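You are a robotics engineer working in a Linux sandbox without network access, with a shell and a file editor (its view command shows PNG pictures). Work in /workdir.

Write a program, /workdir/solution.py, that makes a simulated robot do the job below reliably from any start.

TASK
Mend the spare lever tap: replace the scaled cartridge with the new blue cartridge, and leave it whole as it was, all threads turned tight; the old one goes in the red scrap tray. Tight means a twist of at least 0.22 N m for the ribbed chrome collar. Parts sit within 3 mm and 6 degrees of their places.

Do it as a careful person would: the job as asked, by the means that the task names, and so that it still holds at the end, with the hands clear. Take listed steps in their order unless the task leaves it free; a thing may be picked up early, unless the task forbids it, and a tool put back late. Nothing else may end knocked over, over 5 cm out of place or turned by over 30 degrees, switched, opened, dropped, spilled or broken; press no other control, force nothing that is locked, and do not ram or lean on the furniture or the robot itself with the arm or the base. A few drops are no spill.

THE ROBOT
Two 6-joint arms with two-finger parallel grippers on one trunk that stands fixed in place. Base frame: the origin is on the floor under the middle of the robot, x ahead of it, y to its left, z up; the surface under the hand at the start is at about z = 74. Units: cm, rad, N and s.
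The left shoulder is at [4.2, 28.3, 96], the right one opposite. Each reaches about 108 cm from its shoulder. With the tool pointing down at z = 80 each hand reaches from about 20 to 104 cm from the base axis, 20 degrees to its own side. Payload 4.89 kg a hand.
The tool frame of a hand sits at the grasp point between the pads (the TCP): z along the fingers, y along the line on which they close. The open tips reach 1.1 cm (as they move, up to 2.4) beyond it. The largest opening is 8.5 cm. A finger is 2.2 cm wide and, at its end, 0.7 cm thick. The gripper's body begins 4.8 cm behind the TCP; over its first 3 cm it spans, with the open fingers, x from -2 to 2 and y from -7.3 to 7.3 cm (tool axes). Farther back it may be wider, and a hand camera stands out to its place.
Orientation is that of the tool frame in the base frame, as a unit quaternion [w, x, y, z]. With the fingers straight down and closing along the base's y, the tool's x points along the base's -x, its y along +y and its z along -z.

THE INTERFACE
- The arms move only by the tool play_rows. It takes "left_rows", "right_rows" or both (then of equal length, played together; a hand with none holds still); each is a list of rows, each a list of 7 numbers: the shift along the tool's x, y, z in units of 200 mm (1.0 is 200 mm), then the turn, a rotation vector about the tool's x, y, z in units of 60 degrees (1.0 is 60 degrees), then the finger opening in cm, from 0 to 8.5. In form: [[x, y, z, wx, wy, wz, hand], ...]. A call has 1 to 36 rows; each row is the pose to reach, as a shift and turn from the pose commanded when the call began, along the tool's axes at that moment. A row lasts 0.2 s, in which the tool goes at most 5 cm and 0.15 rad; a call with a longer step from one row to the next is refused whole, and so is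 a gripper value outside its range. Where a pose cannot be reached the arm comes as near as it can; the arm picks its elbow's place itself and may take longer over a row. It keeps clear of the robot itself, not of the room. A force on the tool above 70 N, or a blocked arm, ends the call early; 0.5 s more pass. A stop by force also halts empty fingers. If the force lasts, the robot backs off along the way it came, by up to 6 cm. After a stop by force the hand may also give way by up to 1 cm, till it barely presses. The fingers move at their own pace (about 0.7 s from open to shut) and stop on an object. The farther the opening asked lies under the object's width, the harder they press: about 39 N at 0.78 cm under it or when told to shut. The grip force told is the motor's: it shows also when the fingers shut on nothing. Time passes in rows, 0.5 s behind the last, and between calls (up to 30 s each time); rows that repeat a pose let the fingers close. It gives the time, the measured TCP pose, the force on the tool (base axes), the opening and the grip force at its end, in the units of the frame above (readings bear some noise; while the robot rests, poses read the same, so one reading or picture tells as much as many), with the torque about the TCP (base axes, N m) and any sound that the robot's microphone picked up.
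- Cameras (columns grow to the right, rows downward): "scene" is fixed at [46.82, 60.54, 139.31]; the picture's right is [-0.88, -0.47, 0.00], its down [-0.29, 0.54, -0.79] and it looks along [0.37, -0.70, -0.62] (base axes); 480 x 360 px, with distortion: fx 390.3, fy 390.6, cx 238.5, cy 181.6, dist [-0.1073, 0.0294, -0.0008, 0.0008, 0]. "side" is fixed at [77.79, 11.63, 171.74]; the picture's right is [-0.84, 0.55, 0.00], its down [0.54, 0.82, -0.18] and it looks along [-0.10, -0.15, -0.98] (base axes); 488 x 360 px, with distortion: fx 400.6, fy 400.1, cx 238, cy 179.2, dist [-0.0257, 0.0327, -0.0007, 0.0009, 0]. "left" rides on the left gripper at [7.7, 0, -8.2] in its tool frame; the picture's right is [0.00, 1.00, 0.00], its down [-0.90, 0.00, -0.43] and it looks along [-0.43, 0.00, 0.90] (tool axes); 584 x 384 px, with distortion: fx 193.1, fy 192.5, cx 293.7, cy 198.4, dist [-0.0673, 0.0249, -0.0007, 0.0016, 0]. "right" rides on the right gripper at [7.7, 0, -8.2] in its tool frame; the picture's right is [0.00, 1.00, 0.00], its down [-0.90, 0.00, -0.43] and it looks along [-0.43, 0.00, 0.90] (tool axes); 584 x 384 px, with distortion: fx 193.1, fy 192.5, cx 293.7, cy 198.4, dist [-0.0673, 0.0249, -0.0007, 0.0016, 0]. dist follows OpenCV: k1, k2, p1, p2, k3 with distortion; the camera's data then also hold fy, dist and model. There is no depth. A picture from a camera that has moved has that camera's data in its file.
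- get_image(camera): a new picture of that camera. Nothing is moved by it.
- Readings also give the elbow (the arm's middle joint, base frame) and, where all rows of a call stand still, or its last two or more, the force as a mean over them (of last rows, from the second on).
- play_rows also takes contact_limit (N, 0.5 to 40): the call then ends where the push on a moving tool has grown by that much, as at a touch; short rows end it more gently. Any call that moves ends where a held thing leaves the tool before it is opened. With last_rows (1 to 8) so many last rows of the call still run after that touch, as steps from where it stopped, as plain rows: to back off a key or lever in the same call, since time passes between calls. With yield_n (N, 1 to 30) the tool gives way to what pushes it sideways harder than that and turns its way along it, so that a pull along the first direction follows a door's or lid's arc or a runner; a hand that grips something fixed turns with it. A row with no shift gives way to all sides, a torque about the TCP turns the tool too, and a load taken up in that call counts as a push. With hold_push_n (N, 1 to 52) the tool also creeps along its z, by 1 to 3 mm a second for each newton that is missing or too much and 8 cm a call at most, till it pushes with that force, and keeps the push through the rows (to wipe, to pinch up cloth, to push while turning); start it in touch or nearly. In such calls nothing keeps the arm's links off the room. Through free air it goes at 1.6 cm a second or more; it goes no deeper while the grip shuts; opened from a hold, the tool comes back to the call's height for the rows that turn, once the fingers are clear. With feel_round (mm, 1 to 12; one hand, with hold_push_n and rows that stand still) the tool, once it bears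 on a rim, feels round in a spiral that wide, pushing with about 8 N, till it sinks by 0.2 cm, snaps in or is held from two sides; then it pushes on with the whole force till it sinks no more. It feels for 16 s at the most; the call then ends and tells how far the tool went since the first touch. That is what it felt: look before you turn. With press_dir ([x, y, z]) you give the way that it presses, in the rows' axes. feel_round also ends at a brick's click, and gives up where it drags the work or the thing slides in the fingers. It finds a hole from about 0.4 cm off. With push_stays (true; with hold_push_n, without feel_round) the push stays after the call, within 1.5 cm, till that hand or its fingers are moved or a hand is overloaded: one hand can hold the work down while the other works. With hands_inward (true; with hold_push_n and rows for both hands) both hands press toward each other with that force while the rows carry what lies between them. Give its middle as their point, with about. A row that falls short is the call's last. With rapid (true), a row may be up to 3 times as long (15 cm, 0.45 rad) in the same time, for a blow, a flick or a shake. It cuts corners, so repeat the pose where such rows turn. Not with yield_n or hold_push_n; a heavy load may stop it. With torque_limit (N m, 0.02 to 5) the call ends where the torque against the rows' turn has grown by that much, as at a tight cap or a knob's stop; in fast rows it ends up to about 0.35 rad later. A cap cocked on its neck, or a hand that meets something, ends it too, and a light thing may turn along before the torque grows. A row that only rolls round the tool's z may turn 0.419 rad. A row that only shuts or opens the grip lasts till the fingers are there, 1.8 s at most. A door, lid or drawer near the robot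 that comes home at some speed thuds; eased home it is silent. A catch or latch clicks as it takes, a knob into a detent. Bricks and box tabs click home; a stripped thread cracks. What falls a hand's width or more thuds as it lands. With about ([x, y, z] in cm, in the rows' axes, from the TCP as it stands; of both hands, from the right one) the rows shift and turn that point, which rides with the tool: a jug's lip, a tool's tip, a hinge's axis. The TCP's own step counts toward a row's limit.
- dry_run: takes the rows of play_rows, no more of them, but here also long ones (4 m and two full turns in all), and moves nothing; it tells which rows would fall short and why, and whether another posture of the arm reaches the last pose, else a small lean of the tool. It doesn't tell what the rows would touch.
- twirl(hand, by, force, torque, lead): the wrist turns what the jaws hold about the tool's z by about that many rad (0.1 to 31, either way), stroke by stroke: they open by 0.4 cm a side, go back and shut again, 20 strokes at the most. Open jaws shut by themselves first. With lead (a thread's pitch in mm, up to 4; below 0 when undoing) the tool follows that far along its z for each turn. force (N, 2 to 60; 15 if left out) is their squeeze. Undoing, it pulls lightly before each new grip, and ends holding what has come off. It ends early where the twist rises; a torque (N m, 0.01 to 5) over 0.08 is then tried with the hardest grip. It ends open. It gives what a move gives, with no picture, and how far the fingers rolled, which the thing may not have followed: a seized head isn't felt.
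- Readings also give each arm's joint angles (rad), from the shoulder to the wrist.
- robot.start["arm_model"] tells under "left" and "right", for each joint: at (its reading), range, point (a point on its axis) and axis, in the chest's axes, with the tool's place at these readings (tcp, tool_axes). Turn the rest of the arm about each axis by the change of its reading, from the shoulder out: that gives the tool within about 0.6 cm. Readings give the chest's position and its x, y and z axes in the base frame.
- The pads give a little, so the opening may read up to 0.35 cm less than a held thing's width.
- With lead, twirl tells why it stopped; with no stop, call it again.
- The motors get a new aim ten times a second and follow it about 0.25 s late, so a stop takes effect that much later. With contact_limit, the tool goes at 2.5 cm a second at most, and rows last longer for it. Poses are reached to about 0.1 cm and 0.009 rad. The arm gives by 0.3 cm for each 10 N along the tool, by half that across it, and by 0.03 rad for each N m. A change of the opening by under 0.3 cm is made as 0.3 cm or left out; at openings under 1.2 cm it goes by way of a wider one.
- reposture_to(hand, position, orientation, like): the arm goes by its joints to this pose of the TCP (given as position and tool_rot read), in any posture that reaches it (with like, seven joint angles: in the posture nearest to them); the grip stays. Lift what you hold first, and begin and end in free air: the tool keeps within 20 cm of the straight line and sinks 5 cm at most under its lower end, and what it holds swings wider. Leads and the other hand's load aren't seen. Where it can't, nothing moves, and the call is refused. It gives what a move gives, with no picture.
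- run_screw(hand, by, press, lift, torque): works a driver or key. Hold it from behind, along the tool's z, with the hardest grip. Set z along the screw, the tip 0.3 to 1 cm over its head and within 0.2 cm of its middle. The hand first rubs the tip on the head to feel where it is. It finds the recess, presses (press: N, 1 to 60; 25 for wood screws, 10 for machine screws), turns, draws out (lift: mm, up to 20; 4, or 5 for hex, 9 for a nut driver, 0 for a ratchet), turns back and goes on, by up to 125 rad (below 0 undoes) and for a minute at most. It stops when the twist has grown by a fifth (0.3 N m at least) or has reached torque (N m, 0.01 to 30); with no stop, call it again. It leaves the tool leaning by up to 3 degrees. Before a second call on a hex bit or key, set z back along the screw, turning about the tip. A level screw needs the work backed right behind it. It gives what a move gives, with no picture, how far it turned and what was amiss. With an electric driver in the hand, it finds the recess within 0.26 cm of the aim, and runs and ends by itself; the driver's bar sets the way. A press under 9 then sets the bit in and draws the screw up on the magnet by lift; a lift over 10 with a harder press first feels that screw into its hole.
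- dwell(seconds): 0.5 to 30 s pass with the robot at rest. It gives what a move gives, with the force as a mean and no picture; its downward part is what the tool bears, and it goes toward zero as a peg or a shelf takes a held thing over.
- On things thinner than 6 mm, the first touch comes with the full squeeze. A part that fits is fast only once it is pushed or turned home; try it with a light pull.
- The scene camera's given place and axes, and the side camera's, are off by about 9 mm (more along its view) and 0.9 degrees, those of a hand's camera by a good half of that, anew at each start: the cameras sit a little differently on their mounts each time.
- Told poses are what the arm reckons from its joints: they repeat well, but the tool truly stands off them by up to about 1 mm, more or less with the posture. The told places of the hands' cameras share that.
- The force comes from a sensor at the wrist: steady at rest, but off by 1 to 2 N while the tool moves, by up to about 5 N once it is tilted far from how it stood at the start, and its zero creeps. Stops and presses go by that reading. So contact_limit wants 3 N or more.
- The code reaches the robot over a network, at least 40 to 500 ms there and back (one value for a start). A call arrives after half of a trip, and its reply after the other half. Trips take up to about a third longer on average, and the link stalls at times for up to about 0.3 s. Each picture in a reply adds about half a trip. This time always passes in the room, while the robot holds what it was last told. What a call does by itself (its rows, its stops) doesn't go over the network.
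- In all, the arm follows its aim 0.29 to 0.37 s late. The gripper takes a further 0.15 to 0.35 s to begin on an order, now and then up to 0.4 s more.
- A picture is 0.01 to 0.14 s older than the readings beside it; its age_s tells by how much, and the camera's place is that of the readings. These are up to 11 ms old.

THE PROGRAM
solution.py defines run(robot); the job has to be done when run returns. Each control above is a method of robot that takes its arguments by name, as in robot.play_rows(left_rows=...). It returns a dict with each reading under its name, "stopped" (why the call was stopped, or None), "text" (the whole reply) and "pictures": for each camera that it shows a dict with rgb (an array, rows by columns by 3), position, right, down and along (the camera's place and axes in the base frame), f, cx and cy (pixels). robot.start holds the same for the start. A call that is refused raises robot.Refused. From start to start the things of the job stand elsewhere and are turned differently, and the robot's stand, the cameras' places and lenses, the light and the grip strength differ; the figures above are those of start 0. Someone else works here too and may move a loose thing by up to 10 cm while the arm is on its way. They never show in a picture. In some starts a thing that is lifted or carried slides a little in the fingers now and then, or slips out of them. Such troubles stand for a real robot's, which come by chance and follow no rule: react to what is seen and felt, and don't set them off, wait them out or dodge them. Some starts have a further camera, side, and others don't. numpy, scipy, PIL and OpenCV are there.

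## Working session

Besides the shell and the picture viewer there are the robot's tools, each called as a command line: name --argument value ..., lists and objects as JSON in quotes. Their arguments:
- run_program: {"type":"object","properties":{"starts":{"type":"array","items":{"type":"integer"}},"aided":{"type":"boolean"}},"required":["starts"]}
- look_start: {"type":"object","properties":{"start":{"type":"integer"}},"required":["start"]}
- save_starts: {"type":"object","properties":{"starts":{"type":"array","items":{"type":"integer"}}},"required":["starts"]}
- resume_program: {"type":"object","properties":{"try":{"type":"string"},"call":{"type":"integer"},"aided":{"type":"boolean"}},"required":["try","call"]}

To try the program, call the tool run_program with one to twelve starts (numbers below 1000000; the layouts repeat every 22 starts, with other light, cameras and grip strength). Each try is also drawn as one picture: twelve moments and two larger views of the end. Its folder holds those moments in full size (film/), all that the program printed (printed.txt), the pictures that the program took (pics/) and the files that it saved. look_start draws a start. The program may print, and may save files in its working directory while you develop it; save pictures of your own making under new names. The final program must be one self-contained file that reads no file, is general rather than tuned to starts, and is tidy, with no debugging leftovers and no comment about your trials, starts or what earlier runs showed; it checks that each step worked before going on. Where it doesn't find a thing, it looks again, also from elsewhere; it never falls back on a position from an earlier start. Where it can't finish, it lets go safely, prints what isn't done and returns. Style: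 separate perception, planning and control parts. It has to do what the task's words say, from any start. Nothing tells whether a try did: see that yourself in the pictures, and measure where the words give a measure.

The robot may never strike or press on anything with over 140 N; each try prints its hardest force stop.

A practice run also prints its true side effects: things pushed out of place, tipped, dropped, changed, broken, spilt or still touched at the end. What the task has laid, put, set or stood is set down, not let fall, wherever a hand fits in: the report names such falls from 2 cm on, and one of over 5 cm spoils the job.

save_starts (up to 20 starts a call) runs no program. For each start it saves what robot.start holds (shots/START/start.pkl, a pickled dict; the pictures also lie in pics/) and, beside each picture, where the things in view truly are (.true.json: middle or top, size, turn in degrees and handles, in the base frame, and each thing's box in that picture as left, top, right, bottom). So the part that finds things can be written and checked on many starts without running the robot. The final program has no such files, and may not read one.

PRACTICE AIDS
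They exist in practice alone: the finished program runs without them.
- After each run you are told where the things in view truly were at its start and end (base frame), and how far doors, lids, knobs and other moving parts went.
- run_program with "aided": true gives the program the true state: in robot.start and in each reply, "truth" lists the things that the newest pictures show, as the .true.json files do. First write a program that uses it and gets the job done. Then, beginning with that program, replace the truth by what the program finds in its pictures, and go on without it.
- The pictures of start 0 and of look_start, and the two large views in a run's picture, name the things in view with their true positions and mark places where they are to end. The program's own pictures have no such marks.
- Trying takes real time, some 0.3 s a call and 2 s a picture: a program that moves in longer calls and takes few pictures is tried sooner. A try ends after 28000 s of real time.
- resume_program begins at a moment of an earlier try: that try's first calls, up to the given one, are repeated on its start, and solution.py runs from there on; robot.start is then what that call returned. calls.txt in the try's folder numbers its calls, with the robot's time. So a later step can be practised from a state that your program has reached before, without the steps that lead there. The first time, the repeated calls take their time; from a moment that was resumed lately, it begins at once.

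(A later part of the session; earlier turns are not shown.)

```bash
cd /workdir; ls; ls src; wc -l src/*.py; cat src/a_head.py src/a_parts.py
```

```text
devlib.py
dims.py
ex1.py
ex2.py
ex3.py
ex4.py
ex5.py
ex6.py
ex7.py
ex8.py
ex9.py
gold.py
gold18.pkl
gold19.pkl
lib.py
mk.sh
mkp.sh
mont.py
o0.txt
o1.txt
old
pics
pk.py
runs
shots
shp.py
solution.py
src
start0
t1.py
t2.py
tfind.py
v
a_head.py
a_parts.py
b_bench.py
b_find.py
b_shape.py
b_view.py
c_plan.py
d_control.py
exdrop.py
exw.py
proto.py
  109 src/a_head.py
  127 src/a_parts.py
  160 src/b_bench.py
  180 src/b_find.py
  245 src/b_shape.py
   96 src/b_view.py
  165 src/c_plan.py
  123 src/d_control.py
  162 src/exdrop.py
   13 src/exw.py
  191 src/proto.py
 1571 total
"""Replace the cartridge of the spare lever tap.

Units are cm, rad, N and N m. Poses are 4 x 4 matrices. The frames of the tap and
of its parts have z up the tap's axis, x toward the spout and y toward the blue dot.
"""
import itertools

import cv2
import numpy as np
from scipy import ndimage
from scipy.optimize import least_squares
from scipy.spatial.transform import Rotation

rad = np.radians
UP = np.array([0.0, 0.0, 1.0])


class Trouble(Exception):
    """A step did not work."""


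# ============================================================================
# Geometry
# ============================================================================

def pose(position=(0, 0, 0), rotvec=(0, 0, 0)):
    T = np.eye(4)
    T[:3, :3] = Rotation.from_rotvec(rotvec).as_matrix()
    T[:3, 3] = position
    return T


def shift(x=0.0, y=0.0, z=0.0):
    T = np.eye(4)
    T[:3, 3] = x, y, z
    return T


def turn(x=0.0, y=0.0, z=0.0):
    return pose(rotvec=(x, y, z))


def raised(T, height):
    return shift(z=height) @ T


def placed(T, position):
    T = T.copy()
    T[:3, 3] = position
    return T


def inverse(T):
    return np.linalg.inv(T)


def apply(T, points):
    return np.asarray(points, float) @ T[:3, :3].T + T[:3, 3]


def unit(v):
    return v / np.linalg.norm(v, axis=-1, keepdims=True)


def wrap(angle):
    return (angle + np.pi) % (2 * np.pi) - np.pi


def rotvec_of(T):
    return Rotation.from_matrix(T[:3, :3]).as_rotvec()


def tilt_of(T):
    """Angle between a frame's z and the vertical."""
    return float(np.arccos(np.clip(T[2, 2], -1, 1)))


def lean_of(axis):
    """Rotation vector that takes the vertical to `axis` by the shortest way."""
    normal = np.cross(UP, axis)
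    size = np.linalg.norm(normal)
    return normal / size * np.arctan2(size, axis[2]) if size > 1e-9 else np.array([np.pi * (axis[2] < 0), 0, 0])


def yaw_of(T):
    """Heading of a frame's x once the frame is stood upright."""
    x = Rotation.from_rotvec(-lean_of(T[:3, 2])).apply(T[:3, 0])
    return float(np.arctan2(x[1], x[0]))


def gap(A, B):
    """Distance and angle between two poses."""
    D = inverse(A) @ B
    return float(np.linalg.norm(D[:3, 3])), float(np.linalg.norm(rotvec_of(D)))


FLIP = turn(x=np.pi)


def tool_pose(position, yaw, lean=(0, 0, 0)):
    """Fingers down with the hand's camera toward `yaw`, then leaned by a rotation vector."""
    return pose(position, lean) @ turn(z=yaw) @ FLIP


def finger_reach(opening):
    """How far the finger tips stand beyond the TCP."""
    return 1.1 + np.sqrt(5.715 ** 2 - (opening / 2 - 0.55) ** 2) - np.sqrt(5.715 ** 2 - 3.7 ** 2)


# ============================================================================
# The things of the job
# ============================================================================

LEVER, COLLAR, OLD, NEW = "lever", "collar", "old cartridge", "new cartridge"

TABLE_Z = 74.0
BOARD_Z = TABLE_Z + 1.1
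BOARD_HALF = (13.45, 30.95)
TRAY_HALF, TRAY_RIM, TRAY_FLOOR = (5.0, 6.0), 2.2, 0.4
RING = 2.4, 0.0, 1.1

# The leaflet's stand, with room for its play, in the frame of the board's middle.
LEAFLET_FOOT = pose((-15.5, 0, -1.1), (0, rad(-25), 0))
LEAFLET = (-1.5, -25.0, 0.0), (0.0, 25.0, 30.5)

# In the tap's frame, whose origin is on the board's face.
PLATE = (-5.0, -6.5, 0.0), (7.7, 6.5, 1.45)
SPOUT = (0.0, -1.2, 3.6), (11.0, 1.2, 6.5)
BODY = [(2.35, 0.0, 7.55), (2.1, 7.55, 8.5)]
BORE_TOP = 8.5
PLATE_DOTS = np.array([(0, -4.49, 1.48), (0, 4.49, 1.48)])
DOT_RADIUS = 0.85
SEAT = {OLD: 6.3, NEW: 6.3, COLLAR: 7.6, LEVER: 11.05}
THREAD_PITCH = 0.15

# In the parts' own frames, whose origins are in the middle of their undersides.
CARTRIDGE = [(1.75, 0.0, 3.43), (1.3, 3.43, 4.6), (0.55, 4.6, 6.42)]
SECTIONS = {OLD: CARTRIDGE, NEW: CARTRIDGE, COLLAR: [(2.47, 0.0, 2.85)], LEVER: [(2.08, 0.0, 2.9)]}
HANDLE = (0.0, -0.88, 2.1), (8.8, 0.88, 3.1)
NECK_DOTS = np.array([(0, -0.84, 4.61), (0, 0.84, 4.61)])
MIDDLE = {OLD: (0, 0, 1.9), NEW: (0, 0, 1.9), COLLAR: (0, 0, 1.45), LEVER: (0, 0, 1.55)}

# The ways in which each part can lie on a flat face, the upright one first.
ON_SIDE = pose((0, 0, 1.75), (0, np.pi / 2, 0))
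RESTS = {
    OLD: [np.eye(4), ON_SIDE], NEW: [np.eye(4), ON_SIDE],
    COLLAR: [np.eye(4), raised(ON_SIDE, 0.72), pose((0, 0, 2.85), (np.pi, 0, 0))],
    LEVER: [np.eye(4), *(pose((0, 0, 2.05), (0, rad(7), 0)) @ turn(x=side * np.pi / 2) for side in (-1, 1)),
            pose((0, 0, 3.1), (np.pi, 0, 0))]}

# Tints against the white table top: the logarithms of red over green and of blue over green.
BOARD_TINT, PLATE_TINT, TRAY_TINT = (-0.163, 0.015), (-0.08, 0.137), (0.7, 0.04)


class Solid:
    """A box, or the cylinder inside it, that takes up room."""

    def __init__(self, T, low, high, is_round=False):
        self.pose, self.frame = T, inverse(T)
        self.middle = (np.array(low, float) + high) / 2
        self.half = (np.array(high, float) - low) / 2
        self.is_round = is_round

    def distance(self, points):
        p = np.abs(apply(self.frame, points) - self.middle)
        if self.is_round:
            q = np.stack([np.hypot(p[..., 0], p[..., 1]) - self.half[0], p[..., 2] - self.half[2]], -1)
        else:
            q = p - self.half
        return np.linalg.norm(np.maximum(q, 0), axis=-1) + np.minimum(q.max(-1), 0)

    def corners(self, margin=0.0):
        angles = np.linspace(0, 2 * np.pi, 16, endpoint=False)
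        around = np.column_stack([np.cos(angles), np.sin(angles)])
        around = around if self.is_round else around / np.abs(around).max(1, keepdims=True)
        points = np.array([(x, y, z) for x, y in around for z in (-1, 1)])
        return apply(self.pose, self.middle + points * (self.half + margin))


def drum(T, radius, low, high):
    return Solid(T, (-radius, -radius, low), (radius, radius, high), True)


def part_solids(name, T):
    return [drum(T, *section) for section in SECTIONS[name]] + [Solid(T, *HANDLE)] * (name == LEVER)


def within(T, points, low, high):
    """Whether points lie over a rectangle in a frame's x-y plane."""
    local = apply(inverse(T), points)[..., :2]
    return np.all((local > low[:2]) & (local < high[:2]), -1)


class Bench:
    """What is known of the bench: the poses of the board, the tap, the tray, the ring and the parts."""

    def __init__(self):
        self.board = self.tap = self.tray = self.ring = None
        self.parts = {}

    def seat(self, name):
        return self.tap @ shift(z=SEAT[name])

    def solids(self, without=()):
        groups = {"floor": [Solid(shift(z=TABLE_Z), (-200, -200, -50), (200, 200, 0))]}
        if self.board is not None:
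            groups["floor"].append(Solid(self.board, (*np.negative(BOARD_HALF), -2), (*BOARD_HALF, 0)))
            groups["leaflet"] = [Solid(self.board @ LEAFLET_FOOT, *LEAFLET)]
        if self.tap is not None:
            groups["plate"] = [Solid(self.tap, *PLATE)]
            groups["tap"] = [Solid(self.tap, *SPOUT), *(drum(self.tap, *section) for section in BODY)]
        if self.tray is not None:
            x, y = TRAY_HALF
            groups["floor"].append(Solid(self.tray, (-x, -y, 0), (x, y, TRAY_FLOOR)))
            groups["tray"] = [Solid(self.tray @ turn(z=quarter * np.pi / 2), (a - 0.3, -b, 0), (a, b, TRAY_RIM))
                              for quarter, (a, b) in enumerate(((x, y), (y, x)) * 2)]
        if self.ring is not None:
            groups["ring"] = [drum(self.ring, *RING)]
        groups.update({name: part_solids(name, T) for name, T in self.parts.items()})
        return [solid for name, group in groups.items() if name not in without for solid in group]

    def on_board(self, points, margin=0.0):
        half = np.subtract(BOARD_HALF, margin)
        return within(self.board, points, -half, half)

    def in_tray(self, points, margin=0.0):
        half = np.subtract(TRAY_HALF, margin)
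        return within(self.tray, points, -half, half)

    def floor(self, points):
        """Height of the table, the board, the tray's floor or the tap's plate under the points."""
        height = np.where(self.on_board(points), BOARD_Z, TABLE_Z)
        height = np.where(self.in_tray(points), self.tray[2, 3] + TRAY_FLOOR, height)
        return np.where(within(self.tap, points, *PLATE), self.tap[2, 3] + PLATE[1][2], height)
```

```bash
cd /workdir; cat src/b_view.py src/b_bench.py
```

```text
# ============================================================================
# Perception
# ============================================================================

class View:
    """One picture with the place and the lens of its camera.

    Colours are kept as logarithms: lightness, red against green and blue against green.
    """

    def __init__(self, picture, mount=np.eye(4), white=(0.0, 0.0)):
        axes = np.column_stack([picture["right"], picture["down"], picture["along"]])
        self.told = pose(picture["position"], Rotation.from_matrix(axes).as_rotvec())
        self.camera = self.told @ mount
        self.focal = np.array([picture["f"], picture.get("fy", picture["f"])])
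        self.centre = np.array([picture["cx"], picture["cy"]])
        self.dist = np.array(picture.get("dist", np.zeros(5)), float)
        self.rgb = cv2.GaussianBlur(np.asarray(picture["rgb"], np.float32), (0, 0), 0.6) + 12
        red, green, blue = np.log(self.rgb).transpose(2, 0, 1)
        self.colour = np.dstack([(red + green + blue) / 3, red - green - white[0], blue - green - white[1]])
        self.colour = self.colour.astype(np.float32)
        self.size = np.array(self.rgb.shape[1::-1])
        self.hidden = np.zeros(self.rgb.shape[:2], np.float32)

    @property
    def eye(self):
        return self.camera[:3, 3]

    def project(self, points, camera=None):
        """Pixels of points in the base frame; far outside the picture for those that it cannot show."""
        camera = self.camera if camera is None else camera
        local = (np.asarray(points, float) - camera[:3, 3]) @ camera[:3, :3]
        depth = np.maximum(local[..., 2], 1e-3)
        x, y = local[..., 0] / depth, local[..., 1] / depth
        k1, k2, p1, p2, k3 = self.dist
        widest = 1.2 * np.sum((self.size / 2 / self.focal) ** 2)
        r2 = np.minimum(x * x + y * y, widest)
        radial = 1 + r2 * (k1 + r2 * (k2 + r2 * k3))
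        near = r2 < widest
        u = x * radial + near * (2 * p1 * x * y + p2 * (r2 + 2 * x * x))
        v = y * radial + near * (2 * p2 * x * y + p1 * (r2 + 2 * y * y))
        return np.stack([u, v], -1) * self.focal + self.centre

    def rays(self, pixels):
        """Unit directions in the base frame along which the pixels look."""
        pixels = np.asarray(pixels, float)
        matrix = np.array([[self.focal[0], 0, self.centre[0]], [0, self.focal[1], self.centre[1]], [0, 0, 1]])
        flat = cv2.undistortPoints(pixels.reshape(-1, 1, 2), matrix, self.dist).reshape(-1, 2)
        local = np.column_stack([flat, np.ones(len(flat))])
        return unit(local @ self.camera[:3, :3].T).reshape(*pixels.shape[:-1], 3)

    def at_height(self, pixels, z):
        rays = self.rays(pixels)
        return self.eye + rays * ((z - self.eye[2]) / np.minimum(rays[..., 2], -1e-3))[..., None]

    def cover(self, corners):
        """Mask of the pixels that a convex thing with these corners covers."""
        pairs = np.array(list(itertools.combinations(corners[::max(1, len(corners) // 32)], 2)))
        points = (pairs[:, :1] + np.linspace(0, 1, 7)[:, None] * (pairs[:, 1:] - pairs[:, :1])).reshape(-1, 3)
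        points = points[(points - self.eye) @ self.camera[:3, 2] > 0.5]
        mask = np.zeros(self.hidden.shape, np.uint8)
        if len(points):
            cv2.fillConvexPoly(mask, cv2.convexHull(np.round(self.project(points)).astype(np.int32)), 1)
        return mask > 0

    def hide_hand(self, tool, opening):
        half, tip = opening / 2, finger_reach(opening)
        pad = [(1.15, half, tip), (1.15, half + 0.8, tip), (1.15, half, tip - 3.8), (1.15, half + 1.3, tip - 2.4)]
        link = [(1.4, half, tip - 3.8), (1.4, half + 1.5, tip - 3.1), (2.0, half - 0.1, tip - 4.8),
                (1.4, half + 3.0, tip - 4.2), (2.0, 0.6, -7.5), (1.5, 6.8, -7.5)]
        for corners, side in itertools.product((pad, link), (-1, 1)):
            self.hidden[self.cover(apply(tool, [(s * x, side * y, z) for x, y, z in corners for s in (-1, 1)]))] = 1
        self.hidden[self.cover(apply(tool, list(itertools.product((-2, 2), (-4, 4), (-4.8, -9)))))] = 1

    def shows(self, pixels):
        """Whether the pixels lie in the picture and clear of the fingers."""
        inside = np.all((pixels > 2) & (pixels < self.size - 3), -1)
        return inside & (sample(self.hidden, pixels) < 0.5)


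def sample(image, pixels):
    """Values of an image between its pixels."""
    pixels = np.asarray(pixels)
    flat = np.clip(pixels.reshape(-1, 2), -10, 5000).astype(np.float32)
    grid = np.resize(flat, (max(1, -(-len(flat) // 512)), 512, 2)) if len(flat) else np.zeros((1, 512, 2), np.float32)
    values = cv2.remap(image, grid, None, cv2.INTER_LINEAR, borderMode=cv2.BORDER_REPLICATE)
    return values.reshape(-1, *image.shape[2:])[:len(flat)].reshape(*pixels.shape[:-1], *image.shape[2:])


def grid_on(T, low, high, step):
    """Points of a rectangle in the x-y plane of a frame, as an array of rows (x) by columns (y)."""
    x, y = (np.arange(a, b + step / 2, step) for a, b in zip(low, high))
    local = np.stack([*np.meshgrid(x, y, indexing="ij"), np.zeros((len(x), len(y)))], -1)
    return apply(T, local)


def ramp(value, low, high):
    return np.clip((value - low) / (high - low), 0, 1)


def colour_map(view, points):
    """Colours at points in the base frame, and where the picture shows them."""
    pixels = view.project(points)
    return sample(view.colour, pixels), view.shows(pixels)


def greenness(colour):
    return ramp(-np.hypot(colour[..., 1] - BOARD_TINT[0], colour[..., 2] - BOARD_TINT[1]), -0.1, -0.04)


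def redness(colour):
    return ramp(colour[..., 1] - np.abs(colour[..., 2]), 0.1, 0.45)


def blueness(colour):
    return ramp(colour[..., 2] - 0.5 * colour[..., 1], 0.28, 0.58)


def tan(colour):
    return ramp(-colour[..., 2], 0.1, 0.22) * (1 - redness(colour) * (colour[..., 1] > 0.4))


def table_tint(view):
    """Tint of the white table top in a picture, which is the camera's colour cast."""
    colour, seen = colour_map(view, grid_on(shift(z=TABLE_Z), (40, -50), (115, 50), 1.0))
    colour = colour[seen & (colour[..., 0] < np.log(245))]
    return np.median(colour[colour[:, 0] > np.percentile(colour[:, 0], 60), 1:], 0)


def best_rectangle(view, feature, frame, reach, half, band, step, yaws):
    """Pose at which a rectangle is best filled with a feature that its surroundings lack, and the contrast."""
    best = (-np.inf, None)
    inner, outer = (tuple(2 * int(round((h + extra) / step)) + 1 for h in half[::-1]) for extra in (0, band))
    for yaw in yaws:
        points = grid_on(frame @ turn(z=yaw), (-reach, -reach), (reach, reach), step)
        colour, seen = colour_map(view, points)
        value = (seen * (feature(colour) - 0.5)).astype(np.float32)
        inside, both = (cv2.boxFilter(value, -1, size, normalize=False, borderType=cv2.BORDER_CONSTANT)
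                        for size in (inner, outer))
        score = inside / np.prod(inner) - (both - inside) / (np.prod(outer) - np.prod(inner))
        index = np.unravel_index(np.argmax(score), score.shape)
        if score[index] > best[0]:
            best = float(score[index]), placed(frame @ turn(z=yaw), points[index])
    return best[1], best[0]


def find_board(view):
    """Pose of the green board's middle, up to a half turn, or None."""
    frame = shift(75, 0, BOARD_Z)
    board, _ = best_rectangle(view, greenness, frame, 75, BOARD_HALF, 3, 0.75, rad(np.arange(0, 180, 4)))
    board, contrast = best_rectangle(view, greenness, board, 40, BOARD_HALF, 2, 0.25, rad(np.arange(-3, 3.1, 0.5)))
    return board if contrast > 0.5 else None


def board_edges(view, board, reach):
    """Points along the board's four edges, their outward normals and the pixels at which the green ends."""
    points, normals = [], []
    for axis, sign in itertools.product((0, 1), (-1, 1)):
        for along in np.arange(1.5, 2 * BOARD_HALF[1 - axis] - 1, 1.0) - BOARD_HALF[1 - axis]:
            normals.append(np.roll([sign, 0], axis).tolist() + [0])
            points.append(np.roll([sign * BOARD_HALF[axis], along], axis).tolist() + [0])
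    points, normals = np.array(points), np.array(normals, float)
    pixels, across = outline_in(view, apply(board, points), np.cross(UP, normals) @ board[:3, :3].T)
    outward = view.project(apply(board, points + 0.1 * normals)) - pixels
    across *= np.sign(np.sum(across * outward, 1))[:, None]
    steps = np.arange(-reach - 4, reach + 4.1, 0.25)
    lines = pixels[:, None] + steps[:, None] * across[:, None]
    colour = sample(view.colour, lines)
    inside, outside = colour[:, :6].mean(1), colour[:, -6:].mean(1)
    light = np.exp(colour[..., 0])
    share = (light - np.exp(inside[:, :1])) / np.maximum(np.exp(outside[:, :1]) - np.exp(inside[:, :1]), 1)
    good = view.shows(lines).all(1) & (greenness(inside) > 0.6) & (np.abs(outside[:, 1:]).max(1) < 0.06)
    good &= (outside[:, 0] > inside[:, 0] + 0.15) & (share.min(1) > -0.25) & (share.max(1) < 1.3)
    where = steps[-1] + 0.125 - 0.25 * np.clip(share, 0, 1).sum(1)
    return points[good], across[good], (pixels + where[:, None] * across)[good]


def outline_in(view, points, tangents):
    """Pixels of points on an outline and the outline's normals in the picture."""
    pixels = view.project(points)
    along = view.project(points + 0.01 * tangents) - pixels
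    along /= np.maximum(np.linalg.norm(along, axis=-1, keepdims=True), 1e-9)
    return pixels, along[..., ::-1] * (1, -1)


def find_dots(view, frame, reach, feature, radius):
    """Middles of the whole round dots of a colour that lie in a frame's x-y plane, near its origin."""
    step = radius / 8
    points = grid_on(frame, (-reach, -reach), (reach, reach), step)
    colour, seen = colour_map(view, points)
    value = feature(colour).astype(np.float32)
    offsets = np.hypot(*np.mgrid[-14:15, -14:15]) / 8
    disc, around = offsets < 0.8, (offsets > 1.35) & (offsets < 1.7)
    score = cv2.filter2D(value, -1, (disc / disc.sum() - 2 * around / around.sum()).astype(np.float32))
    dots = []
    for i, j in np.argwhere((score == ndimage.maximum_filter(score, 17)) & (score > 0.55)):
        window = slice(i - 14, i + 15), slice(j - 14, j + 15)
        if value[window].shape != offsets.shape or not seen[window][offsets < 1.5].all():
            continue
        weight = value[window] * (offsets < 1.5)
        spots = points[window].reshape(-1, 3)
        middle = np.average(spots, 0, weight.ravel())
        spread = np.sqrt(np.linalg.eigvalsh(np.cov(spots[:, :2].T, aweights=weight.ravel()))) * 2 / radius
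        if 0.82 < spread[0] and spread[1] < min(1.3, 1.2 * spread[0]):
            dots.append(middle)
    return dots


def plate_dots(view, tap, reach):
    """The plate's dots near their expected places, as pairs of a point in the tap's frame and a pixel."""
    pairs = []
    for point, feature in zip(PLATE_DOTS, (redness, blueness)):
        expected = tap @ shift(*point)
        dots = find_dots(view, expected, reach + 2 * DOT_RADIUS, feature, DOT_RADIUS)
        if dots:
            pairs.append((point, view.project(min(dots, key=lambda dot: np.linalg.norm(dot - expected[:3, 3])))))
    return pairs


def calibrate(views, mount, board, tap, reach):
    """Fit the camera's true place on the hand, the board and the tap to pictures from several sides.

    Returns these three poses and the mean miss of the plate's dots in pixels.
    """
    edges = [board_edges(view, board, reach) for view in views]
    dots = [plate_dots(view, tap, 0.2 * reach + 0.4) if tap is not None else [] for view in views]

    def unpack(p):
        moved = board @ pose(p[6:9], (0, 0, p[9]))
        return (mount @ pose(p[:3], p[3:6]), moved,
                None if tap is None else tap @ pose((p[10], p[11], moved[2, 3] - tap[2, 3]), (0, 0, p[12])))

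    def dot_misses(p):
        new_mount, _, new_tap = unpack(p)
        return np.ravel([view.project(apply(new_tap, point), view.told @ new_mount) - pixel
                         for view, pairs in zip(views, dots) for point, pixel in pairs])

    def misses(p):
        new_mount, new_board, _ = unpack(p)
        terms = [new_mount[:3, 3] / 2, rotvec_of(new_mount) / 0.04, 0.01 * p[10:],
                 [(new_board[2, 3] - BOARD_Z) / 0.02], 3 * dot_misses(p)]
        for view, (points, across, pixels) in zip(views, edges):
            outward = np.sign(points) * (np.abs(points) >= (*BOARD_HALF, 1))
            eye = apply(inverse(new_board), view.eye)
            slope = np.sum(outward * (eye - points), 1) / eye[2]
            flank = outward * (slope * np.where(slope > 0, 0.8, 0.18))[:, None]
            miss = view.project(apply(new_board, points + flank), view.told @ new_mount) - pixels
            terms.append(0.3 * np.sum(miss * across, 1))
        return np.concatenate(terms)

    p = least_squares(misses, np.zeros(13), loss="soft_l1", f_scale=0.3).x
    for view in views:
        view.camera = view.told @ unpack(p)[0]
    return (*unpack(p), dot_misses(p))
```

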